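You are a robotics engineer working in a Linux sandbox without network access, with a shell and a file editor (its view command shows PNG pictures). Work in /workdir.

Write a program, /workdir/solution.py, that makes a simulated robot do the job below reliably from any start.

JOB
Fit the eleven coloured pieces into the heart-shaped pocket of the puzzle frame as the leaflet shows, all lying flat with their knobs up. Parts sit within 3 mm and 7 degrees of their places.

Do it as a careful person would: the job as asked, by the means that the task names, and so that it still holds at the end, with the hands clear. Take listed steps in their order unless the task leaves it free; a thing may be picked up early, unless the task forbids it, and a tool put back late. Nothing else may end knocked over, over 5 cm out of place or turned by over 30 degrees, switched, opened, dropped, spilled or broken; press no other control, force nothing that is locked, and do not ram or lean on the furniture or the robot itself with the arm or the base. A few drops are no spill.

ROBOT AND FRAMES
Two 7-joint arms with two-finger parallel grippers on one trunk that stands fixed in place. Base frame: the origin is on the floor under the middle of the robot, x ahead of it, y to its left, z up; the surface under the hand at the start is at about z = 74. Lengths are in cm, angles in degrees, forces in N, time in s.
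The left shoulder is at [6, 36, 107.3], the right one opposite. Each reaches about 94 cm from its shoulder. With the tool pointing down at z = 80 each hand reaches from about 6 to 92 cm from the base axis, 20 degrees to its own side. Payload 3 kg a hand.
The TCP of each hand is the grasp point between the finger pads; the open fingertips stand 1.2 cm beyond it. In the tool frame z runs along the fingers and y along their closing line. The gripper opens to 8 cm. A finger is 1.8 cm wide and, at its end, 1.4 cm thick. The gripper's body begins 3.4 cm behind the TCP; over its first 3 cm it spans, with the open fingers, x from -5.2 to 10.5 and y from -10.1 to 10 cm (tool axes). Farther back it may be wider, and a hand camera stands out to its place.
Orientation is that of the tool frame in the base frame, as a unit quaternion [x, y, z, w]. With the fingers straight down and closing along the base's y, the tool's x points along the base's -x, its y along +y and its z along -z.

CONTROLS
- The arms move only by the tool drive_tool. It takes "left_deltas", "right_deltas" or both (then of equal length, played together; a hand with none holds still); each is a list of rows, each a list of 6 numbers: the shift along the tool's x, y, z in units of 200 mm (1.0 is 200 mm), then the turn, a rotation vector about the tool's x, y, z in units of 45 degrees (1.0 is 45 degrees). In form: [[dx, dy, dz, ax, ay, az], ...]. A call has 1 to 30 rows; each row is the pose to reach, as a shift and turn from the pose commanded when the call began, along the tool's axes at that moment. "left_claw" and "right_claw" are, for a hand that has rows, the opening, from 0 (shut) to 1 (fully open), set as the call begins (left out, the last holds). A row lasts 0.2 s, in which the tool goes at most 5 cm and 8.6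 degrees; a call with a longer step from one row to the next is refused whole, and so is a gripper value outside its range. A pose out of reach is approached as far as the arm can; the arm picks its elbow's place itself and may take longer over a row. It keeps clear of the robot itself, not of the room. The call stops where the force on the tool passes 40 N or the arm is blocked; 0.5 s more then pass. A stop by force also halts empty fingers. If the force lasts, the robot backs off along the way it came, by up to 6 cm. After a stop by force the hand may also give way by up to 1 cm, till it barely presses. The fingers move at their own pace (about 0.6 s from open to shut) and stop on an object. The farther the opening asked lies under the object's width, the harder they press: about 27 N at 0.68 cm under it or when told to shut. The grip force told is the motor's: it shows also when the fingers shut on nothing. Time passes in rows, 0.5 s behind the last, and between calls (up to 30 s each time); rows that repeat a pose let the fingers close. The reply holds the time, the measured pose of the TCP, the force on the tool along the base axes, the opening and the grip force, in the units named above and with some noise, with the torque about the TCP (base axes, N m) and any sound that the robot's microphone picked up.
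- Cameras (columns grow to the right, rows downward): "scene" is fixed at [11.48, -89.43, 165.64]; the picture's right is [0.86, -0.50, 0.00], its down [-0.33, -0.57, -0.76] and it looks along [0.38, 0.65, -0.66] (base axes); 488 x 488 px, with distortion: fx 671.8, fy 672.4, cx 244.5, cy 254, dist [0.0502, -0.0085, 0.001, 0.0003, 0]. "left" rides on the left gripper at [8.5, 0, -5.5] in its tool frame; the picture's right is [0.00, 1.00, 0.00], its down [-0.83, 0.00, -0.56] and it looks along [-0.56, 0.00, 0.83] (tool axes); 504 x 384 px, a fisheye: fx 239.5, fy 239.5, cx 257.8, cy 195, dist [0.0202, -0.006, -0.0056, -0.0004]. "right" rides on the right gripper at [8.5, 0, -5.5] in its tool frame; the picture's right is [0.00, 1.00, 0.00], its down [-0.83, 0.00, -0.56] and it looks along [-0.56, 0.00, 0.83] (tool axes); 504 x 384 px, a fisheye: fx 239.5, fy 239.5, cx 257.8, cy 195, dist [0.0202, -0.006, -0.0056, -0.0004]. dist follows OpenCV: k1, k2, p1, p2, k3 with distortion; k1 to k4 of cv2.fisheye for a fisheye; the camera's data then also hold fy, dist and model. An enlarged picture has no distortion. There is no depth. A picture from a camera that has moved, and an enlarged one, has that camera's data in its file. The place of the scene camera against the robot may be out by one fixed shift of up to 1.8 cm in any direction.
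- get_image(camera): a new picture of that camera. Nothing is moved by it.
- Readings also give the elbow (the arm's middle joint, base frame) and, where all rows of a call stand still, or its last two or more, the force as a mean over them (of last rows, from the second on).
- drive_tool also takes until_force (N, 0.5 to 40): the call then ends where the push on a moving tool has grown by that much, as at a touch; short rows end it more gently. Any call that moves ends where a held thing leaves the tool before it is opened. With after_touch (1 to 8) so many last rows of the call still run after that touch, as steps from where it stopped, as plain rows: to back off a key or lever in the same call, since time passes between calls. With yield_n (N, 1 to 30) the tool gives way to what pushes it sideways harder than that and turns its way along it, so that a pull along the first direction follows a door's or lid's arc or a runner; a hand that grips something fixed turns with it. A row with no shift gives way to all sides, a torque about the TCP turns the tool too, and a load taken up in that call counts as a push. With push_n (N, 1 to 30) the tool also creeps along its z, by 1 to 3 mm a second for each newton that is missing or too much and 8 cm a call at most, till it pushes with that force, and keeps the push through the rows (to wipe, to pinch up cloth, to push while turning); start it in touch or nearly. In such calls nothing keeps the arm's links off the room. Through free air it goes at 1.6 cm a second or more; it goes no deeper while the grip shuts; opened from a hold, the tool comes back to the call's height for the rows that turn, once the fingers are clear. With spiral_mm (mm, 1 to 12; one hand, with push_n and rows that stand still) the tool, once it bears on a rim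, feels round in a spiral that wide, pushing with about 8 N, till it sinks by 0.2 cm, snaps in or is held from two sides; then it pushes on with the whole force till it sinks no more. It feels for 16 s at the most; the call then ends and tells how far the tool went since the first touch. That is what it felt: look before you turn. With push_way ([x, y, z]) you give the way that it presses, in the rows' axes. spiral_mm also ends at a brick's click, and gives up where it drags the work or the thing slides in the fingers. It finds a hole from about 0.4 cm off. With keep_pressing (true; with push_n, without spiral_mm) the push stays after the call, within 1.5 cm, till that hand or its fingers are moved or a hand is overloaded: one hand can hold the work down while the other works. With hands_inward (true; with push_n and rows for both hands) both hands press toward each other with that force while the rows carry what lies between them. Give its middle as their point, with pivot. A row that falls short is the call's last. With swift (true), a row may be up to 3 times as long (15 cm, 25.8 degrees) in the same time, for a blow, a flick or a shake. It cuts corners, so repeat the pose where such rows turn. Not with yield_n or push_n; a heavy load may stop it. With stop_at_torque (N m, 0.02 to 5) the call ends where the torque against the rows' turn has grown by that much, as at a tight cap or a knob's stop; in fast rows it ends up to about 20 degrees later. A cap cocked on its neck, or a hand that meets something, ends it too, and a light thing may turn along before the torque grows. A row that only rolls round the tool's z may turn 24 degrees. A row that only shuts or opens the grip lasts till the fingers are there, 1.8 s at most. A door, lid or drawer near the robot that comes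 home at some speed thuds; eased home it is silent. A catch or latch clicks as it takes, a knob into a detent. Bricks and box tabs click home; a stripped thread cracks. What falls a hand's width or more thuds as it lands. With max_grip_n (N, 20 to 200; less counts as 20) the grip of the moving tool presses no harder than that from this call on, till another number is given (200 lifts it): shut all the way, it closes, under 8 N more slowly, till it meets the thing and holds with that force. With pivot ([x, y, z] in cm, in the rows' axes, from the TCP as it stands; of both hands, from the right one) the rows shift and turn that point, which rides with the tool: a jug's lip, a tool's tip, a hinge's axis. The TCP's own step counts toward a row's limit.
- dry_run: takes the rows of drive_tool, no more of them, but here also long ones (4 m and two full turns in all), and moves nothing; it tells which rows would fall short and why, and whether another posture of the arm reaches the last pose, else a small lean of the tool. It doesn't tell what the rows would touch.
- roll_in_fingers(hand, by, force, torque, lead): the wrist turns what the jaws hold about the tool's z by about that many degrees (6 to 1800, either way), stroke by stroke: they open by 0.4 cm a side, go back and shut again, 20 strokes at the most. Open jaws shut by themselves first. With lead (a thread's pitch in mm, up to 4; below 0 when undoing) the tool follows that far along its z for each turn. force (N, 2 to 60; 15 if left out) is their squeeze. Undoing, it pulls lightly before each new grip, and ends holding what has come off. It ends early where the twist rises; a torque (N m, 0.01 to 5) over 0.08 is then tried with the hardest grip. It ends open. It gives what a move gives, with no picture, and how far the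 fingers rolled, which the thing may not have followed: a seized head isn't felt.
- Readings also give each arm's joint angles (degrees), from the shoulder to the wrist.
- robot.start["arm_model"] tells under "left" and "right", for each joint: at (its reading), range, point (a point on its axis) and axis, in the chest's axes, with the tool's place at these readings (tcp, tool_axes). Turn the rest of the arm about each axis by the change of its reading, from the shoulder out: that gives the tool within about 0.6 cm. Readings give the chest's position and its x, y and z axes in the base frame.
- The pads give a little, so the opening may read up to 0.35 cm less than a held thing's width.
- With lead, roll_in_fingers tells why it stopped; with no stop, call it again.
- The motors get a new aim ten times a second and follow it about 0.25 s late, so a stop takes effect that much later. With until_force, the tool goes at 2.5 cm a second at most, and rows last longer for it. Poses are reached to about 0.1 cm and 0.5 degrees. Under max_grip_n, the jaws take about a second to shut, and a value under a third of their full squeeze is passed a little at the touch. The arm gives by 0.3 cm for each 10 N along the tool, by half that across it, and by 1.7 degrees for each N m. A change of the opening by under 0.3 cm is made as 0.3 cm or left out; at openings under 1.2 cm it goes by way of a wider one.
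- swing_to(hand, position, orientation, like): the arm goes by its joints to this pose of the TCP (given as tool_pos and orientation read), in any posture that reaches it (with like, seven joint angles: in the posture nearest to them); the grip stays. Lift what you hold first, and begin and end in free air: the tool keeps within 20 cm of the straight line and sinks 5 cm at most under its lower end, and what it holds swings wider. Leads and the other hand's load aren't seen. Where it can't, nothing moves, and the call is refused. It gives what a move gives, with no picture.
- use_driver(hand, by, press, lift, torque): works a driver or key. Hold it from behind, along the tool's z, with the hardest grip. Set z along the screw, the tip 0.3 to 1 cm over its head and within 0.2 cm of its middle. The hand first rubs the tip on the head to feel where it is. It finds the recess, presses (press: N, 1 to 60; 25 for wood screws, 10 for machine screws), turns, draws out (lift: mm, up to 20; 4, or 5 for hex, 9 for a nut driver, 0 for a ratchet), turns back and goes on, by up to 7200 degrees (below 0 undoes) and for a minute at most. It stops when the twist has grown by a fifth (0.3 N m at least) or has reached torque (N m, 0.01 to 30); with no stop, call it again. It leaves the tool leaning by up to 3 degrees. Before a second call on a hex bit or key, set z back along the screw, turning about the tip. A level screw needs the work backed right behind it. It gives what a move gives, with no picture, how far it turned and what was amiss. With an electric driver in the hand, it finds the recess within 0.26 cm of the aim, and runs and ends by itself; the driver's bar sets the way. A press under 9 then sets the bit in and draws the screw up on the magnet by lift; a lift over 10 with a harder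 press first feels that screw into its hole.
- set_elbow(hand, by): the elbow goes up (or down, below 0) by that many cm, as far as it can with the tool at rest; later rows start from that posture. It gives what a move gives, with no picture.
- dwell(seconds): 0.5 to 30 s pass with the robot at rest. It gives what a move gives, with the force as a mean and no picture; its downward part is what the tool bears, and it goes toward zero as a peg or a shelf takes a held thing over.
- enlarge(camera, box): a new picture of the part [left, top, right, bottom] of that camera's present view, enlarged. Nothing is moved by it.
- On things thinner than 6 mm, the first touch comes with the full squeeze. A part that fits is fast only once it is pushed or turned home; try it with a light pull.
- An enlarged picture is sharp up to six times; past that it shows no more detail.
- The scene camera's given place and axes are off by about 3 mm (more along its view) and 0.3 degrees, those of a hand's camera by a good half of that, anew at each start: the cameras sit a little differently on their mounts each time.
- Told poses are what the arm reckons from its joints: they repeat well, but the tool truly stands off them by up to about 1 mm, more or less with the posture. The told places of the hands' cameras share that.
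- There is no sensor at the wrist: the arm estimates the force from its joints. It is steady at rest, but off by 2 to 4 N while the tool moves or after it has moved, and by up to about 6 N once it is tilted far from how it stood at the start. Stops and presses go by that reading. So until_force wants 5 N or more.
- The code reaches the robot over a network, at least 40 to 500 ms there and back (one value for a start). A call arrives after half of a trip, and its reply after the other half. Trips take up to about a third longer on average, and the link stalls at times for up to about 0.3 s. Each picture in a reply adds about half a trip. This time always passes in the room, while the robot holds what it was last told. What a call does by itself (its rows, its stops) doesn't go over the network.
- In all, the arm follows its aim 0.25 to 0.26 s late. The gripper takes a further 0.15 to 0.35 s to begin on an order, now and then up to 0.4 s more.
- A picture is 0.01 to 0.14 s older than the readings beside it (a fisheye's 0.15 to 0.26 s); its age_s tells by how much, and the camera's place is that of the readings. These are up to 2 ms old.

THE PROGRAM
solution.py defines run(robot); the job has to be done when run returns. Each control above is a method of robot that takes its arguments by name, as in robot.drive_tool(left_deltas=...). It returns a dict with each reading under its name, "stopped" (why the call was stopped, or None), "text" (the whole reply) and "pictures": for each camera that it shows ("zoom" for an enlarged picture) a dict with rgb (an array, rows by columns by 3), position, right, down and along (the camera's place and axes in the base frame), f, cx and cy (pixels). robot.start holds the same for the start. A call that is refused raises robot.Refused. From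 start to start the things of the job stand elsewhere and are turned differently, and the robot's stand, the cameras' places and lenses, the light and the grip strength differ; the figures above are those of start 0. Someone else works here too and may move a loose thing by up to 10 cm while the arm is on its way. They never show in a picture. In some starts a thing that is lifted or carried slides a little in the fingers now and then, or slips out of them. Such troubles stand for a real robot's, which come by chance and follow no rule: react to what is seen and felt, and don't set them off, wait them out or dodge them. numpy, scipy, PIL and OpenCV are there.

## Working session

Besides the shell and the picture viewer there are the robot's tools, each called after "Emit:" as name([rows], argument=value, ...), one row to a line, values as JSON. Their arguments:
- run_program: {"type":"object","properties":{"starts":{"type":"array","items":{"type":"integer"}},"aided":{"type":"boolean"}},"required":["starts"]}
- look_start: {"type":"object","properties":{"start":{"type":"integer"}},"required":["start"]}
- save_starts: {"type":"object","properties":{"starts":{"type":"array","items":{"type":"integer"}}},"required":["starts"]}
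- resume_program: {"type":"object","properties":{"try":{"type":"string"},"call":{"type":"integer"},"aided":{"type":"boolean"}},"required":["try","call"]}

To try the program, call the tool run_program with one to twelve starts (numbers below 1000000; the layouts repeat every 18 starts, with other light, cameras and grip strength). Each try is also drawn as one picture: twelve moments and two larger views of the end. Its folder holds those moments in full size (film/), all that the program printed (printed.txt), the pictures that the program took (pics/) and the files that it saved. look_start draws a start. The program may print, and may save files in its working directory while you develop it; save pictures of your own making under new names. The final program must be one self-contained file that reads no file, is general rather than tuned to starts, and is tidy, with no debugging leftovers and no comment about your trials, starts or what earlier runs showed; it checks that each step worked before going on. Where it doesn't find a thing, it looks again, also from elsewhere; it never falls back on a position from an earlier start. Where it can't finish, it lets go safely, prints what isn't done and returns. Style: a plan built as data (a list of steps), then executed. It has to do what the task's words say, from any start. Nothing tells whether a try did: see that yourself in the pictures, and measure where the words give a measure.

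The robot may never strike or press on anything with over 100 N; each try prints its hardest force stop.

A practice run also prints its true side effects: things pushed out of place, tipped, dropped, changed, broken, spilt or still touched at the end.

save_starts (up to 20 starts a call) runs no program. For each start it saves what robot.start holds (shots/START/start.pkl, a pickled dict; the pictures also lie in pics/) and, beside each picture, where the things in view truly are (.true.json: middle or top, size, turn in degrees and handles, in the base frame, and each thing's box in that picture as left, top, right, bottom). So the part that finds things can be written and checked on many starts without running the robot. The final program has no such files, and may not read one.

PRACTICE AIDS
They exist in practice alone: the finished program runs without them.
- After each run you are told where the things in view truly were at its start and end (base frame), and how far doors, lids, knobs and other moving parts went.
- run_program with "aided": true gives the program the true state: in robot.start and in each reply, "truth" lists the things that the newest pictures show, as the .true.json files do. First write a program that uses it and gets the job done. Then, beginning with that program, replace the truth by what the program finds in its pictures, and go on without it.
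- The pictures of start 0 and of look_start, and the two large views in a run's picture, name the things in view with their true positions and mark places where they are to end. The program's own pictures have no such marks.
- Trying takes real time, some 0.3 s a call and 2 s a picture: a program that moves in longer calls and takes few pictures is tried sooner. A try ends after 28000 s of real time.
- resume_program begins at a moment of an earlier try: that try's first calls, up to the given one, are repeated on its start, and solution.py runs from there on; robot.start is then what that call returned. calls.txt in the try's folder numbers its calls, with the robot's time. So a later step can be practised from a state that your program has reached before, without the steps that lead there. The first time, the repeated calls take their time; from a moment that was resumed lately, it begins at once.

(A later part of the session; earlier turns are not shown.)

Emit:
run_program(starts=[112,113,114,115,116,117,118,119,120,121,122,123])

```text
start 112: the program ran to its end; ended at 922 s after 495 calls; force stops 0; side effects: none; picture: runs/031_start112/film.png
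truly, at the start (base frame, cm): puzzle frame middle [69.5, -8.8, 74.9], turned -74.0 degrees; puzzle piece middle [73.7, 11.5, 75.5], turned 0.0 degrees; puzzle piece middle [75.4, -36.0, 75.5], turned 146.0 degrees; puzzle piece middle [61.7, 10.8, 75.5], turned 172.0 degrees; puzzle piece middle [63.0, -39.4, 75.5], turned -37.0 degrees; puzzle piece middle [48.5, -33.8, 75.5], turned 142.0 degrees; puzzle piece middle [47.2, -24.0, 75.5], turned 175.0 degrees; puzzle piece middle [50.1, 6.6, 75.5], turned -31.0 degrees; puzzle piece middle [60.4, -26.0, 75.5], turned 93.0 degrees; puzzle piece middle [51.7, 24.5, 75.5], turned -84.0 degrees; puzzle piece middle [80.4, 29.9, 75.5], turned 30.0 degrees; puzzle piece middle [47.4, 16.4, 75.5], turned -42.0 degrees
truly, at the end (base frame, cm): puzzle frame middle [69.5, -8.8, 74.9], turned -74.0 degrees; puzzle piece middle [74.1, -5.0, 76.6], turned -73.0 degrees; puzzle piece middle [75.2, -9.7, 76.6], turned -74.0 degrees; puzzle piece middle [73.3, -1.1, 76.6], turned -73.0 degrees; puzzle piece middle [75.9, -13.6, 76.6], turned -73.0 degrees; puzzle piece middle [69.2, -2.6, 76.6], turned -74.0 degrees; puzzle piece middle [72.3, -13.1, 76.6], turned -72.0 degrees; puzzle piece middle [70.9, -7.5, 76.6], turned -74.0 degrees; puzzle piece middle [66.7, -5.6, 76.6], turned -73.0 degrees; puzzle piece middle [68.2, -13.4, 76.6], turned -73.0 degrees; puzzle piece middle [68.1, -9.6, 76.6], turned -74.0 degrees; puzzle piece middle [64.3, -10.0, 76.6], turned -74.0 degrees
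fit brown: the right hand stopped short: stopped in row 6 (right hand): the held thing left the tool; the commanded pose is now the measured one
fit brown: not seen lying flat and in place: brown
fit brown: not seen lying flat and in place: brown
fit brown: not seen lying flat and in place: brown
fit brown: not seen lying flat and in place: brown
fit brown: not seen lying flat and in place: brown
brown: 0.7 mm and 0.1 degrees off
blue: 0.5 mm and 0.6 degrees off
black: 1.2 mm and 0.1 degrees off
pink: 1.5 mm and 0.2 degrees off
orange: 0.7 mm and 0.0 degrees off
white: 0.5 mm and 0.1 degrees off
green: 0.8 mm and 0.9 degrees off
purple: 0.5 mm and 0.2 degrees off
teal: 0.7 mm and 0.0 degrees off
yellow: 1.1 mm and 0.1 degrees off
red: 0.7 mm and 0.4 degrees off
All eleven pieces lie in their places.

start 113: the program ran to its end; ended at 531 s after 386 calls; force stops 0; side effects: none; picture: runs/031_start113/film.png
truly, at the start (base frame, cm): puzzle frame middle [69.4, -8.6, 74.9], turned -91.0 degrees; puzzle piece middle [86.0, 17.5, 75.5], turned 61.0 degrees; puzzle piece middle [74.8, -50.7, 75.5], turned -123.0 degrees; puzzle piece middle [66.8, 31.5, 75.5], turned 83.0 degrees; puzzle piece middle [75.9, -38.5, 75.5], turned 120.0 degrees; puzzle piece middle [84.6, -31.0, 75.5], turned 11.0 degrees; puzzle piece middle [56.6, -31.0, 75.5], turned 40.0 degrees; puzzle piece middle [72.6, 12.3, 75.5], turned -134.0 degrees; puzzle piece middle [61.0, -41.3, 75.5], turned -61.0 degrees; puzzle piece middle [84.8, 4.1, 75.5], turned 176.0 degrees; puzzle piece middle [70.2, 23.2, 75.5], turned 88.0 degrees; puzzle piece middle [50.9, 7.5, 75.5], turned -113.0 degrees
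truly, at the end (base frame, cm): puzzle frame middle [69.4, -8.6, 74.9], turned -91.0 degrees; puzzle piece middle [74.9, -6.5, 76.6], turned -92.0 degrees; puzzle piece middle [74.6, -11.1, 76.6], turned -92.0 degrees; puzzle piece middle [75.4, -2.5, 76.6], turned -92.0 degrees; puzzle piece middle [74.1, -15.1, 76.6], turned -91.0 degrees; puzzle piece middle [71.0, -2.6, 76.6], turned -92.0 degrees; puzzle piece middle [70.8, -13.6, 76.6], turned -91.0 degrees; puzzle piece middle [71.1, -7.9, 76.6], turned -91.0 degrees; puzzle piece middle [67.8, -4.7, 76.6], turned -91.0 degrees; puzzle piece middle [67.0, -12.7, 76.6], turned -91.0 degrees; puzzle piece middle [67.9, -9.1, 76.6], turned -91.0 degrees; puzzle piece middle [64.2, -8.3, 76.6], turned -91.0 degrees
brown: 0.8 mm and 0.3 degrees off
blue: 1.3 mm and 0.2 degrees off
black: 0.7 mm and 0.2 degrees off
pink: 0.6 mm and 0.0 degrees off
orange: 0.7 mm and 0.9 degrees off
white: 0.0 mm and 0.1 degrees off
green: 0.5 mm and 0.1 degrees off
purple: 0.5 mm and 0.2 degrees off
teal: 0.8 mm and 0.7 degrees off
yellow: 0.6 mm and 0.6 degrees off
red: 0.3 mm and 0.3 degrees off
All eleven pieces lie in their places.

start 114: the program ran to its end; ended at 875 s after 514 calls; force stops 0; side effects: none; picture: runs/031_start114/film.png
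truly, at the start (base frame, cm): puzzle frame middle [75.6, -10.1, 74.9], turned -90.0 degrees; puzzle piece middle [90.3, 12.0, 75.5], turned -40.0 degrees; puzzle piece middle [75.3, -40.9, 75.5], turned -103.0 degrees; puzzle piece middle [76.7, 18.3, 75.5], turned 78.0 degrees; puzzle piece middle [76.0, -30.0, 75.5], turned -158.0 degrees; puzzle piece middle [84.9, -37.0, 75.5], turned -139.0 degrees; puzzle piece middle [64.5, -28.3, 75.5], turned -80.0 degrees; puzzle piece middle [63.0, 9.6, 75.5], turned 163.0 degrees; puzzle piece middle [66.1, -41.1, 75.5], turned -20.0 degrees; puzzle piece middle [63.6, 24.3, 75.5], turned -59.0 degrees; puzzle piece middle [85.6, 21.4, 75.5], turned -128.0 degrees; puzzle piece middle [75.1, 31.1, 75.5], turned 89.0 degrees
truly, at the end (base frame, cm): puzzle frame middle [75.6, -10.1, 74.9], turned -90.0 degrees; puzzle piece middle [81.1, -7.8, 76.6], turned -90.0 degrees; puzzle piece middle [80.8, -12.6, 76.6], turned -90.0 degrees; puzzle piece middle [81.3, -3.9, 76.6], turned -89.0 degrees; puzzle piece middle [80.4, -16.6, 76.6], turned -90.0 degrees; puzzle piece middle [76.9, -4.2, 76.6], turned -90.0 degrees; puzzle piece middle [77.1, -15.1, 76.6], turned -90.0 degrees; puzzle piece middle [77.3, -9.3, 76.6], turned -90.0 degrees; puzzle piece middle [73.8, -6.4, 76.6], turned -90.0 degrees; puzzle piece middle [73.2, -14.3, 76.6], turned -90.0 degrees; puzzle piece middle [74.0, -10.6, 76.6], turned -90.0 degrees; puzzle piece middle [70.3, -9.9, 76.6], turned -90.0 degrees
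fit black: the black piece isn't where it was
fit black: the right hand stopped short: stopped in row 4 (right hand): the held thing left the tool; the commanded pose is now the measured one
fit teal: the left hand stopped short: stopped in row 7 (left hand): the held thing left the tool; the commanded pose is now the measured one
brown: 0.8 mm and 0.1 degrees off
blue: 1.2 mm and 0.1 degrees off
black: 2.1 mm and 0.2 degrees off
pink: 0.6 mm and 0.0 degrees off
orange: 0.9 mm and 0.2 degrees off
white: 0.7 mm and 0.3 degrees off
green: 0.7 mm and 0.3 degrees off
purple: 0.7 mm and 0.4 degrees off
teal: 0.4 mm and 0.5 degrees off
yellow: 1.0 mm and 0.2 degrees off
red: 0.2 mm and 0.3 degrees off
All eleven pieces lie in their places.

start 115: the program ran to its end; ended at 604 s after 394 calls; force stops 0; side effects: none; picture: runs/031_start115/film.png
truly, at the start (base frame, cm): puzzle frame middle [71.4, 4.2, 74.9], turned -97.0 degrees; puzzle piece middle [74.8, 25.8, 75.5], turned 169.0 degrees; puzzle piece middle [70.9, -22.8, 75.5], turned 168.0 degrees; puzzle piece middle [43.4, 20.5, 75.5], turned 102.0 degrees; puzzle piece middle [75.6, -34.9, 75.5], turned 47.0 degrees; puzzle piece middle [53.8, -28.2, 75.5], turned 16.0 degrees; puzzle piece middle [59.8, -18.0, 75.5], turned -36.0 degrees; puzzle piece middle [94.3, 27.9, 75.5], turned -11.0 degrees; puzzle piece middle [51.5, 0.7, 75.5], turned 154.0 degrees; puzzle piece middle [81.8, 43.8, 75.5], turned 93.0 degrees; puzzle piece middle [55.9, 41.5, 75.5], turned -119.0 degrees; puzzle piece middle [59.7, 29.1, 75.5], turned -75.0 degrees; leaflet middle [96.4, -1.6, 87.3], turned -87.0 degrees
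truly, at the end (base frame, cm): puzzle frame middle [71.4, 4.2, 74.9], turned -97.0 degrees; puzzle piece middle [77.0, 5.7, 76.6], turned -97.0 degrees; puzzle piece middle [76.3, 1.1, 76.6], turned -96.0 degrees; puzzle piece middle [77.7, 9.7, 76.6], turned -96.0 degrees; puzzle piece middle [75.4, -2.7, 76.6], turned -96.0 degrees; puzzle piece middle [73.4, 10.0, 76.6], turned -97.0 degrees; puzzle piece middle [72.3, -0.9, 76.6], turned -95.0 degrees; puzzle piece middle [73.0, 4.8, 76.6], turned -97.0 degrees; puzzle piece middle [70.0, 8.2, 76.6], turned -97.0 degrees; puzzle piece middle [68.4, 0.4, 76.6], turned -97.0 degrees; puzzle piece middle [69.7, 4.0, 76.6], turned -97.0 degrees; puzzle piece middle [66.1, 5.1, 76.6], turned -97.0 degrees
fit brown: the brown piece isn't where it was
brown: 0.7 mm and 0.1 degrees off
blue: 0.7 mm and 0.0 degrees off
black: 1.2 mm and 0.2 degrees off
pink: 1.0 mm and 0.0 degrees off
orange: 1.3 mm and 0.0 degrees off
white: 1.7 mm and 0.0 degrees off
green: 0.1 mm and 1.4 degrees off
purple: 0.3 mm and 1.2 degrees off
teal: 1.1 mm and 0.1 degrees off
yellow: 0.9 mm and 1.0 degrees off
red: 1.7 mm and 0.2 degrees off
All eleven pieces lie in their places.

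start 116: the program ran to its end; ended at 538 s after 376 calls; force stops 0; side effects: none; picture: runs/031_start116/film.png
truly, at the start (base frame, cm): puzzle frame middle [69.7, 2.0, 74.9], turned -104.0 degrees; puzzle piece middle [73.4, 24.8, 75.5], turned 169.0 degrees; puzzle piece middle [60.8, -21.2, 75.5], turned -97.0 degrees; puzzle piece middle [51.5, 21.3, 75.5], turned -35.0 degrees; puzzle piece middle [77.5, -16.4, 75.5], turned 25.0 degrees; puzzle piece middle [56.5, -29.0, 75.5], turned -50.0 degrees; puzzle piece middle [78.3, -25.8, 75.5], turned 51.0 degrees; puzzle piece middle [65.7, 37.2, 75.5], turned 42.0 degrees; puzzle piece middle [43.8, -26.8, 75.5], turned -47.0 degrees; puzzle piece middle [55.4, 39.1, 75.5], turned 57.0 degrees; puzzle piece middle [84.5, 38.3, 75.5], turned 8.0 degrees; puzzle piece middle [89.3, 24.1, 75.5], turned 144.0 degrees; leaflet middle [97.2, -2.5, 87.3], turned -91.0 degrees
truly, at the end (base frame, cm): puzzle frame middle [69.7, 2.0, 74.9], turned -104.0 degrees; puzzle piece middle [75.4, 2.8, 76.6], turned -104.0 degrees; puzzle piece middle [74.1, -1.6, 76.6], turned -104.0 degrees; puzzle piece middle [76.8, 6.6, 76.6], turned -103.0 degrees; puzzle piece middle [72.8, -5.3, 76.6], turned -104.0 degrees; puzzle piece middle [72.5, 7.5, 76.6], turned -104.0 degrees; puzzle piece middle [69.8, -3.1, 76.6], turned -104.0 degrees; puzzle piece middle [71.5, 2.4, 76.6], turned -104.0 degrees; puzzle piece middle [68.9, 6.2, 76.6], turned -104.0 degrees; puzzle piece middle [66.2, -1.4, 76.6], turned -104.0 degrees; puzzle piece middle [68.1, 2.1, 76.6], turned -104.0 degrees; puzzle piece middle [64.6, 3.5, 76.6], turned -104.0 degrees
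brown: 0.3 mm and 0.1 degrees off
blue: 0.7 mm and 0.1 degrees off
black: 1.4 mm and 0.2 degrees off
pink: 1.1 mm and 0.0 degrees off
orange: 0.6 mm and 0.3 degrees off
white: 1.0 mm and 0.1 degrees off
green: 1.2 mm and 0.2 degrees off
purple: 0.9 mm and 0.5 degrees off
teal: 0.4 mm and 0.5 degrees off
yellow: 0.0 mm and 0.0 degrees off
red: 0.6 mm and 0.2 degrees off
All eleven pieces lie in their places.

start 117: the program ran to its end; ended at 730 s after 449 calls; force stops 0; side effects: none; picture: runs/031_start117/film.png
truly, at the start (base frame, cm): puzzle frame middle [62.3, -0.3, 74.9], turned 88.0 degrees; puzzle piece middle [84.1, 26.8, 75.5], turned -162.0 degrees; puzzle piece middle [79.6, -30.7, 75.5], turned -1.0 degrees; puzzle piece middle [59.9, 37.4, 75.5], turned 9.0 degrees; puzzle piece middle [66.7, -38.7, 75.5], turned -89.0 degrees; puzzle piece middle [78.7, -22.4, 75.5], turned -101.0 degrees; puzzle piece middle [42.9, -12.8, 75.5], turned 170.0 degrees; puzzle piece middle [42.6, 25.4, 75.5], turned 101.0 degrees; puzzle piece middle [57.5, -22.6, 75.5], turned -45.0 degrees; puzzle piece middle [79.6, 8.4, 75.5], turned 155.0 degrees; puzzle piece middle [58.7, 24.8, 75.5], turned 59.0 degrees; puzzle piece middle [71.6, 33.1, 75.5], turned 33.0 degrees
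truly, at the end (base frame, cm): puzzle frame middle [62.3, -0.3, 74.9], turned 88.0 degrees; puzzle piece middle [56.8, -2.3, 76.6], turned 88.0 degrees; puzzle piece middle [57.2, 2.3, 76.6], turned 89.0 degrees; puzzle piece middle [56.4, -6.3, 76.6], turned 89.0 degrees; puzzle piece middle [57.7, 6.3, 76.6], turned 89.0 degrees; puzzle piece middle [60.9, -6.1, 76.6], turned 88.0 degrees; puzzle piece middle [61.0, 4.7, 76.6], turned 89.0 degrees; puzzle piece middle [60.6, -1.0, 76.6], turned 88.0 degrees; puzzle piece middle [64.1, -4.1, 76.6], turned 89.0 degrees; puzzle piece middle [64.9, 3.8, 76.6], turned 89.0 degrees; puzzle piece middle [63.9, 0.2, 76.6], turned 89.0 degrees; puzzle piece middle [67.6, -0.6, 76.6], turned 89.0 degrees
fit brown: the left hand stopped short: stopped in row 10 (left hand): the held thing left the tool; the commanded pose is now the measured one
fit purple: the right hand stopped short: stopped in row 10 (right hand): the held thing left the tool; the commanded pose is now the measured one
fit red: the left hand stopped short: stopped in row 6 (left hand): the held thing left the tool; the commanded pose is now the measured one
brown: 0.4 mm and 0.0 degrees off
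blue: 1.2 mm and 0.0 degrees off
black: 0.9 mm and 0.2 degrees off
pink: 0.7 mm and 0.0 degrees off
orange: 1.2 mm and 0.3 degrees off
white: 0.7 mm and 0.4 degrees off
green: 0.8 mm and 0.9 degrees off
purple: 0.2 mm and 0.8 degrees off
teal: 0.5 mm and 0.6 degrees off
yellow: 0.3 mm and 0.8 degrees off
red: 0.3 mm and 0.2 degrees off
All eleven pieces lie in their places.

start 118: the program ran to its end; ended at 688 s after 447 calls; force stops 0; side effects: none; picture: runs/031_start118/film.png
truly, at the start (base frame, cm): puzzle frame middle [68.6, -2.6, 74.9], turned -179.0 degrees; puzzle piece middle [75.2, 17.4, 75.5], turned 143.0 degrees; puzzle piece middle [77.1, -39.0, 75.5], turned -126.0 degrees; puzzle piece middle [54.2, 12.5, 75.5], turned -77.0 degrees; puzzle piece middle [66.4, -22.0, 75.5], turned -143.0 degrees; puzzle piece middle [60.2, -34.5, 75.5], turned 63.0 degrees; puzzle piece middle [49.2, -50.8, 75.5], turned -4.0 degrees; puzzle piece middle [85.8, 10.4, 75.5], turned 178.0 degrees; puzzle piece middle [41.6, -31.5, 75.5], turned 175.0 degrees; puzzle piece middle [57.8, 26.9, 75.5], turned 92.0 degrees; puzzle piece middle [68.3, 25.2, 75.5], turned -1.0 degrees; puzzle piece middle [85.8, 18.5, 75.5], turned 51.0 degrees; leaflet middle [93.4, -20.1, 87.3], turned -87.0 degrees
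truly, at the end (base frame, cm): puzzle frame middle [68.6, -2.6, 74.9], turned -179.0 degrees; puzzle piece middle [70.8, -7.9, 76.6], turned -180.0 degrees; puzzle piece middle [66.1, -7.9, 76.6], turned -179.0 degrees; puzzle piece middle [75.0, -8.3, 76.6], turned -178.0 degrees; puzzle piece middle [62.2, -7.5, 76.6], turned -179.0 degrees; puzzle piece middle [74.6, -3.9, 76.6], turned -179.0 degrees; puzzle piece middle [63.7, -4.1, 76.6], turned -178.0 degrees; puzzle piece middle [69.4, -4.2, 76.6], turned -179.0 degrees; puzzle piece middle [72.4, -0.8, 76.6], turned -179.0 degrees; puzzle piece middle [64.5, -0.1, 76.6], turned -179.0 degrees; puzzle piece middle [68.2, -1.0, 76.6], turned -179.0 degrees; puzzle piece middle [68.8, 2.7, 76.6], turned -179.0 degrees
fit blue: the right hand stopped short: stopped in row 5 (right hand): the held thing left the tool; the commanded pose is now the measured one
fit orange: the orange piece isn't where it was
fit teal: the right hand stopped short: stopped in row 6 (right hand): the held thing left the tool; the commanded pose is now the measured one
brown: 0.7 mm and 0.0 degrees off
blue: 0.6 mm and 0.3 degrees off
black: 1.6 mm and 0.3 degrees off
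pink: 1.3 mm and 0.1 degrees off
orange: 0.2 mm and 0.3 degrees off
white: 1.4 mm and 0.0 degrees off
green: 0.5 mm and 0.9 degrees off
purple: 0.7 mm and 0.5 degrees off
teal: 0.7 mm and 1.0 degrees off
yellow: 1.1 mm and 0.1 degrees off
red: 1.3 mm and 0.6 degrees off
All eleven pieces lie in their places.

start 119: the program ran to its end; ended at 665 s after 407 calls; force stops 0; side effects: none; picture: runs/031_start119/film.png
truly, at the start (base frame, cm): puzzle frame middle [76.8, -2.5, 74.9], turned -93.0 degrees; puzzle piece middle [83.0, 22.0, 75.5], turned -118.0 degrees; puzzle piece middle [74.6, -36.9, 75.5], turned -150.0 degrees; puzzle piece middle [63.1, 14.7, 75.5], turned -178.0 degrees; puzzle piece middle [65.7, -20.5, 75.5], turned 42.0 degrees; puzzle piece middle [75.9, -25.0, 75.5], turned -103.0 degrees; puzzle piece middle [54.3, -14.2, 75.5], turned -150.0 degrees; puzzle piece middle [73.6, 23.1, 75.5], turned 163.0 degrees; puzzle piece middle [62.6, -31.7, 75.5], turned -40.0 degrees; puzzle piece middle [54.3, 18.5, 75.5], turned 74.0 degrees; puzzle piece middle [68.1, 34.6, 75.5], turned -42.0 degrees; puzzle piece middle [92.9, 35.6, 75.5], turned -166.0 degrees
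truly, at the end (base frame, cm): puzzle frame middle [76.8, -2.5, 74.9], turned -93.0 degrees; puzzle piece middle [82.5, -0.5, 76.6], turned -94.0 degrees; puzzle piece middle [81.8, -5.2, 76.6], turned -93.0 degrees; puzzle piece middle [82.9, 3.5, 76.6], turned -93.0 degrees; puzzle piece middle [81.2, -9.1, 76.6], turned -93.0 degrees; puzzle piece middle [78.5, 3.4, 76.6], turned -93.0 degrees; puzzle piece middle [77.9, -7.5, 76.6], turned -92.0 degrees; puzzle piece middle [78.5, -1.8, 76.6], turned -94.0 degrees; puzzle piece middle [75.2, 1.4, 76.6], turned -93.0 degrees; puzzle piece middle [74.1, -6.5, 76.6], turned -93.0 degrees; puzzle piece middle [75.2, -2.8, 76.6], turned -93.0 degrees; puzzle piece middle [71.5, -2.0, 76.6], turned -93.0 degrees
brown: 0.5 mm and 0.0 degrees off
blue: 0.8 mm and 0.1 degrees off
black: 0.8 mm and 0.2 degrees off
pink: 0.9 mm and 0.1 degrees off
orange: 0.7 mm and 0.0 degrees off
white: 1.0 mm and 0.5 degrees off
green: 1.2 mm and 0.4 degrees off
purple: 1.1 mm and 0.0 degrees off
teal: 1.1 mm and 0.8 degrees off
yellow: 0.8 mm and 0.2 degrees off
red: 1.0 mm and 0.2 degrees off
All eleven pieces lie in their places.

start 120: the program ran to its end; ended at 601 s after 370 calls; force stops 0; side effects: none; picture: runs/031_start120/film.png
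truly, at the start (base frame, cm): puzzle frame middle [68.2, -6.5, 74.9], turned -90.0 degrees; puzzle piece middle [73.9, 10.4, 75.5], turned -93.0 degrees; puzzle piece middle [74.8, -34.1, 75.5], turned -92.0 degrees; puzzle piece middle [79.2, 17.4, 75.5], turned 100.0 degrees; puzzle piece middle [77.8, -24.6, 75.5], turned -144.0 degrees; puzzle piece middle [83.2, -36.7, 75.5], turned 43.0 degrees; puzzle piece middle [58.4, -29.3, 75.5], turned 61.0 degrees; puzzle piece middle [62.7, 35.5, 75.5], turned -119.0 degrees; puzzle piece middle [75.4, -44.1, 75.5], turned -89.0 degrees; puzzle piece middle [56.3, 24.0, 75.5], turned -6.0 degrees; puzzle piece middle [51.0, 3.2, 75.5], turned -135.0 degrees; puzzle piece middle [89.7, 27.1, 75.5], turned -127.0 degrees
truly, at the end (base frame, cm): puzzle frame middle [68.2, -6.5, 74.9], turned -90.0 degrees; puzzle piece middle [73.7, -4.3, 76.6], turned -90.0 degrees; puzzle piece middle [73.2, -9.0, 76.6], turned -90.0 degrees; puzzle piece middle [73.8, -0.3, 76.6], turned -90.0 degrees; puzzle piece middle [72.8, -13.0, 76.6], turned -91.0 degrees; puzzle piece middle [69.5, -0.6, 76.6], turned -90.0 degrees; puzzle piece middle [69.5, -11.5, 76.6], turned -90.0 degrees; puzzle piece middle [69.8, -5.8, 76.6], turned -90.0 degrees; puzzle piece middle [66.3, -2.7, 76.6], turned -90.0 degrees; puzzle piece middle [65.6, -10.6, 76.6], turned -90.0 degrees; puzzle piece middle [66.5, -6.9, 76.6], turned -90.0 degrees; puzzle piece middle [62.8, -6.3, 76.6], turned -90.0 degrees
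brown: 0.7 mm and 0.0 degrees off
blue: 1.0 mm and 0.0 degrees off
black: 0.9 mm and 0.2 degrees off
pink: 1.3 mm and 0.6 degrees off
orange: 1.5 mm and 0.1 degrees off
white: 0.7 mm and 0.3 degrees off
green: 1.6 mm and 0.5 degrees off
purple: 1.5 mm and 1.2 degrees off
teal: 1.5 mm and 0.7 degrees off
yellow: 1.4 mm and 0.1 degrees off
red: 0.6 mm and 0.6 degrees off
All eleven pieces lie in their places.

start 121: the program ran to its end; ended at 650 s after 450 calls; force stops 0; side effects: none; picture: runs/031_start121/film.png
truly, at the start (base frame, cm): puzzle frame middle [75.3, 6.1, 74.9], turned -88.0 degrees; puzzle piece middle [73.7, 40.1, 75.5], turned 27.0 degrees; puzzle piece middle [87.4, -11.6, 75.5], turned 11.0 degrees; puzzle piece middle [53.4, 15.5, 75.5], turned -175.0 degrees; puzzle piece middle [75.2, -12.7, 75.5], turned -112.0 degrees; puzzle piece middle [74.4, -29.1, 75.5], turned -119.0 degrees; puzzle piece middle [50.5, -29.6, 75.5], turned -32.0 degrees; puzzle piece middle [75.1, 32.1, 75.5], turned -9.0 degrees; puzzle piece middle [51.8, -10.4, 75.5], turned -115.0 degrees; puzzle piece middle [71.5, 24.2, 75.5], turned -126.0 degrees; puzzle piece middle [81.3, 45.0, 75.5], turned -25.0 degrees; puzzle piece middle [61.2, 40.4, 75.5], turned -59.0 degrees
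truly, at the end (base frame, cm): puzzle frame middle [75.3, 6.1, 74.9], turned -88.0 degrees; puzzle piece middle [80.7, 8.5, 76.6], turned -88.0 degrees; puzzle piece middle [80.6, 3.9, 76.6], turned -89.0 degrees; puzzle piece middle [80.8, 12.5, 76.6], turned -88.0 degrees; puzzle piece middle [80.3, -0.1, 76.6], turned -89.0 degrees; puzzle piece middle [76.4, 12.2, 76.6], turned -89.0 degrees; puzzle piece middle [76.9, 1.4, 76.6], turned -88.0 degrees; puzzle piece middle [77.0, 7.1, 76.6], turned -88.0 degrees; puzzle piece middle [73.4, 10.0, 76.6], turned -88.0 degrees; puzzle piece middle [73.0, 1.9, 76.6], turned -88.0 degrees; puzzle piece middle [73.8, 5.7, 76.6], turned -88.0 degrees; puzzle piece middle [70.1, 6.3, 76.6], turned -88.0 degrees
fit brown: the left hand stopped short: stopped in row 5 (left hand): the held thing left the tool; the commanded pose is now the measured one
fit green: the right hand stopped short: stopped in row 5 (right hand): the held thing left the tool; the commanded pose is now the measured one
brown: 0.9 mm and 0.1 degrees off
blue: 1.3 mm and 0.3 degrees off
black: 0.5 mm and 0.2 degrees off
pink: 0.4 mm and 0.0 degrees off
orange: 0.5 mm and 0.8 degrees off
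white: 0.9 mm and 0.3 degrees off
green: 1.4 mm and 0.1 degrees off
purple: 0.2 mm and 1.1 degrees off
teal: 0.5 mm and 0.2 degrees off
yellow: 0.8 mm and 0.8 degrees off
red: 0.6 mm and 0.4 degrees off
All eleven pieces lie in their places.

start 122: the program ran to its end; ended at 560 s after 378 calls; force stops 0; side effects: none; picture: runs/031_start122/film.png
truly, at the start (base frame, cm): puzzle frame middle [69.3, -12.0, 74.9], turned -77.0 degrees; puzzle piece middle [75.8, 5.5, 75.5], turned 114.0 degrees; puzzle piece middle [57.0, -44.5, 75.5], turned -107.0 degrees; puzzle piece middle [83.0, 10.3, 75.5], turned 93.0 degrees; puzzle piece middle [71.9, -30.0, 75.5], turned -104.0 degrees; puzzle piece middle [81.7, -29.7, 75.5], turned -9.0 degrees; puzzle piece middle [49.1, -28.4, 75.5], turned 178.0 degrees; puzzle piece middle [61.3, 32.8, 75.5], turned 104.0 degrees; puzzle piece middle [86.5, -40.9, 75.5], turned 137.0 degrees; puzzle piece middle [74.1, 16.6, 75.5], turned -18.0 degrees; puzzle piece middle [77.2, 33.7, 75.5], turned 168.0 degrees; puzzle piece middle [43.8, 21.1, 75.5], turned -87.0 degrees
truly, at the end (base frame, cm): puzzle frame middle [69.3, -12.0, 74.9], turned -77.0 degrees; puzzle piece middle [74.1, -8.6, 76.6], turned -77.0 degrees; puzzle piece middle [74.9, -13.3, 76.6], turned -77.0 degrees; puzzle piece middle [73.5, -4.6, 76.6], turned -76.0 degrees; puzzle piece middle [75.4, -17.3, 76.6], turned -78.0 degrees; puzzle piece middle [69.2, -6.0, 76.6], turned -77.0 degrees; puzzle piece middle [71.8, -16.5, 76.6], turned -77.0 degrees; puzzle piece middle [70.8, -10.9, 76.6], turned -77.0 degrees; puzzle piece middle [66.7, -8.8, 76.6], turned -77.0 degrees; puzzle piece middle [67.9, -16.6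, 76.6], turned -77.0 degrees; puzzle piece middle [68.0, -12.8, 76.6], turned -77.0 degrees; puzzle piece middle [64.1, -13.0, 76.6], turned -77.0 degrees
brown: 0.3 mm and 0.2 degrees off
blue: 0.9 mm and 0.2 degrees off
black: 0.6 mm and 0.1 degrees off
pink: 0.4 mm and 0.0 degrees off
orange: 1.6 mm and 0.4 degrees off
white: 0.8 mm and 0.3 degrees off
green: 1.1 mm and 0.4 degrees off
purple: 1.1 mm and 1.3 degrees off
teal: 0.5 mm and 0.8 degrees off
yellow: 1.1 mm and 0.1 degrees off
red: 1.6 mm and 0.1 degrees off
All eleven pieces lie in their places.

start 123: the program ran to its end; ended at 563 s after 391 calls; force stops 0; side effects: none; picture: runs/031_start123/film.png
truly, at the start (base frame, cm): puzzle frame middle [69.4, -11.4, 74.9], turned -73.0 degrees; puzzle piece middle [78.0, 8.5, 75.5], turned -84.0 degrees; puzzle piece middle [72.2, -47.7, 75.5], turned 160.0 degrees; puzzle piece middle [46.1, 8.7, 75.5], turned -107.0 degrees; puzzle piece middle [41.6, -21.4, 75.5], turned 76.0 degrees; puzzle piece middle [83.3, -40.5, 75.5], turned 105.0 degrees; puzzle piece middle [42.2, -37.3, 75.5], turned -18.0 degrees; puzzle piece middle [77.1, 27.9, 75.5], turned 47.0 degrees; puzzle piece middle [70.4, -30.1, 75.5], turned 116.0 degrees; puzzle piece middle [55.4, 26.1, 75.5], turned -120.0 degrees; puzzle piece middle [64.4, 6.3, 75.5], turned 10.0 degrees; puzzle piece middle [77.3, 18.2, 75.5], turned 44.0 degrees
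truly, at the end (base frame, cm): puzzle frame middle [69.4, -11.4, 74.9], turned -73.0 degrees; puzzle piece middle [74.0, -7.7, 76.6], turned -74.0 degrees; puzzle piece middle [75.1, -12.3, 76.6], turned -73.0 degrees; puzzle piece middle [73.1, -3.8, 76.6], turned -74.0 degrees; puzzle piece middle [75.8, -16.3, 76.6], turned -74.0 degrees; puzzle piece middle [69.0, -5.3, 76.6], turned -74.0 degrees; puzzle piece middle [72.1, -15.8, 76.6], turned -73.0 degrees; puzzle piece middle [70.7, -10.1, 76.6], turned -73.0 degrees; puzzle piece middle [66.6, -8.2, 76.6], turned -73.0 degrees; puzzle piece middle [68.1, -16.1, 76.6], turned -73.0 degrees; puzzle piece middle [68.0, -12.2, 76.6], turned -73.0 degrees; puzzle piece middle [64.3, -12.7, 76.6], turned -73.0 degrees
fit pink: the pink piece isn't where it was
brown: 0.7 mm and 0.0 degrees off
blue: 1.0 mm and 0.1 degrees off
black: 0.6 mm and 0.6 degrees off
pink: 1.1 mm and 0.0 degrees off
orange: 0.7 mm and 1.3 degrees off
white: 0.7 mm and 0.3 degrees off
green: 1.3 mm and 0.3 degrees off
purple: 0.8 mm and 0.8 degrees off
teal: 0.4 mm and 0.6 degrees off
yellow: 0.8 mm and 0.3 degrees off
red: 0.3 mm and 0.6 degrees off
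All eleven pieces lie in their places.
```

```bash
cd /workdir && cp solution.py dev/good_031.py && ls runs/031_start112 && ls runs/031_start112/pics | wc -l && cat runs/031_start112/printed.txt | head -20 && sed -n 1,150p runs/031_start112/calls.txt | cut -c1-160
```

```text
calls.txt
film
film.png
pics
printed.txt
solution.py
292
fit brown: the right hand stopped short: stopped in row 6 (right hand): the held thing left the tool; the commanded pose is now the measured one
fit brown: not seen lying flat and in place: brown
fit brown: not seen lying flat and in place: brown
fit brown: not seen lying flat and in place: brown
fit brown: not seen lying flat and in place: brown
fit brown: not seen lying flat and in place: brown
brown: 0.7 mm and 0.1 degrees off
blue: 0.5 mm and 0.6 degrees off
black: 1.2 mm and 0.1 degrees off
pink: 1.5 mm and 0.2 degrees off
orange: 0.7 mm and 0.0 degrees off
white: 0.5 mm and 0.1 degrees off
green: 0.8 mm and 0.9 degrees off
purple: 0.5 mm and 0.2 degrees off
teal: 0.7 mm and 0.0 degrees off
yellow: 1.1 mm and 0.1 degrees off
red: 0.7 mm and 0.4 degrees off
All eleven pieces lie in their places.
1 2.0 s drive_tool
2 4.1 s drive_tool
3 4.2 s get_image
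4 4.5 s get_image
5 6.7 s enlarge
6 7.9 s enlarge
7 8.6 s enlarge
8 9.3 s enlarge
9 9.9 s enlarge
10 10.6 s enlarge
11 11.3 s enlarge
12 11.9 s enlarge
13 12.6 s enlarge
14 13.3 s enlarge
15 14.1 s enlarge
16 14.8 s enlarge
17 16.9 s drive_tool
18 20.1 s swing_to
19 23.1 s drive_tool
20 23.3 s enlarge
21 26.8 s drive_tool
22 27.0 s enlarge
23 30.7 s drive_tool
24 30.9 s enlarge
25 34.4 s drive_tool
26 36.0 s set_elbow
27 36.2 s enlarge
28 38.2 s drive_tool
29 40.9 s swing_to
30 45.8 s drive_tool
31 45.9 s enlarge
32 49.5 s drive_tool
33 49.6 s enlarge
34 53.4 s drive_tool
35 53.5 s enlarge
36 57.1 s drive_tool
37 58.5 s set_elbow
38 58.7 s enlarge
39 60.4 s dry_run
40 63.2 s drive_tool
41 64.4 s set_elbow
42 64.5 s enlarge
43 66.9 s drive_tool
44 69.4 s drive_tool
45 70.6 s drive_tool
46 70.8 s enlarge
47 72.7 s drive_tool
48 72.9 s dry_run
49 75.9 s drive_tool
50 76.1 s enlarge
51 76.3 s enlarge
52 78.4 s drive_tool
53 80.0 s drive_tool
54 81.5 s drive_tool
55 83.1 s drive_tool
56 88.6 s drive_tool
57 92.3 s drive_tool
58 92.4 s get_image
59 92.7 s get_image
60 94.8 s enlarge
61 98.2 s drive_tool
62 101.3 s swing_to
63 101.5 s dry_run
64 107.3 s drive_tool
65 107.5 s enlarge
66 130.9 s dry_run
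67 136.0 s drive_tool
68 136.2 s enlarge
69 136.4 s dry_run
70 140.1 s drive_tool
71 141.2 s set_elbow
72 141.4 s enlarge
73 144.4 s drive_tool
74 148.0 s drive_tool
75 148.2 s get_image
76 148.4 s get_image
77 150.5 s enlarge
78 153.9 s drive_tool
79 157.0 s swing_to
80 157.2 s dry_run
81 162.2 s drive_tool
82 162.4 s enlarge
83 185.2 s dry_run
84 190.3 s drive_tool
85 192.0 s set_elbow
86 192.2 s enlarge
87 192.5 s dry_run
88 198.3 s drive_tool
89 198.5 s enlarge
90 204.5 s drive_tool
91 208.2 s drive_tool
92 208.3 s get_image
93 208.6 s get_image
94 210.6 s enlarge
95 213.8 s drive_tool
96 217.0 s swing_to
97 217.1 s dry_run
98 220.0 s drive_tool
99 220.1 s enlarge
100 242.7 s dry_run
101 246.4 s drive_tool
102 246.5 s enlarge
103 269.7 s dry_run
104 276.3 s drive_tool
105 277.7 s set_elbow
106 277.8 s enlarge
107 278.1 s dry_run
108 283.2 s drive_tool
109 283.4 s enlarge
110 286.4 s drive_tool
111 290.0 s drive_tool
112 290.2 s get_image
113 290.4 s get_image
114 292.6 s enlarge
115 295.8 s drive_tool
116 299.0 s swing_to
117 299.1 s dry_run
118 305.0 s drive_tool
119 305.1 s enlarge
120 328.9 s dry_run
121 333.9 s drive_tool
122 334.1 s enlarge
123 334.4 s dry_run
124 338.1 s drive_tool
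125 339.4 s set_elbow
126 339.6 s enlarge
127 342.6 s drive_tool
128 346.2 s drive_tool
129 346.4 s get_image
130 346.6 s get_image
131 348.9 s enlarge
132 352.4 s drive_tool
133 355.6 s swing_to
134 355.7 s dry_run
135 360.8 s drive_tool
136 360.9 s enlarge
137 387.9 s dry_run
138 392.9 s drive_tool
139 394.4 s set_elbow
140 394.5 s enlarge
141 394.8 s dry_run
142 400.7 s drive_tool
143 400.8 s enlarge
144 406.9 s drive_tool
145 410.5 s drive_tool
146 410.7 s get_image
147 410.9 s get_image
148 413.4 s enlarge
149 417.1 s drive_tool
150 420.2 s swing_to
```

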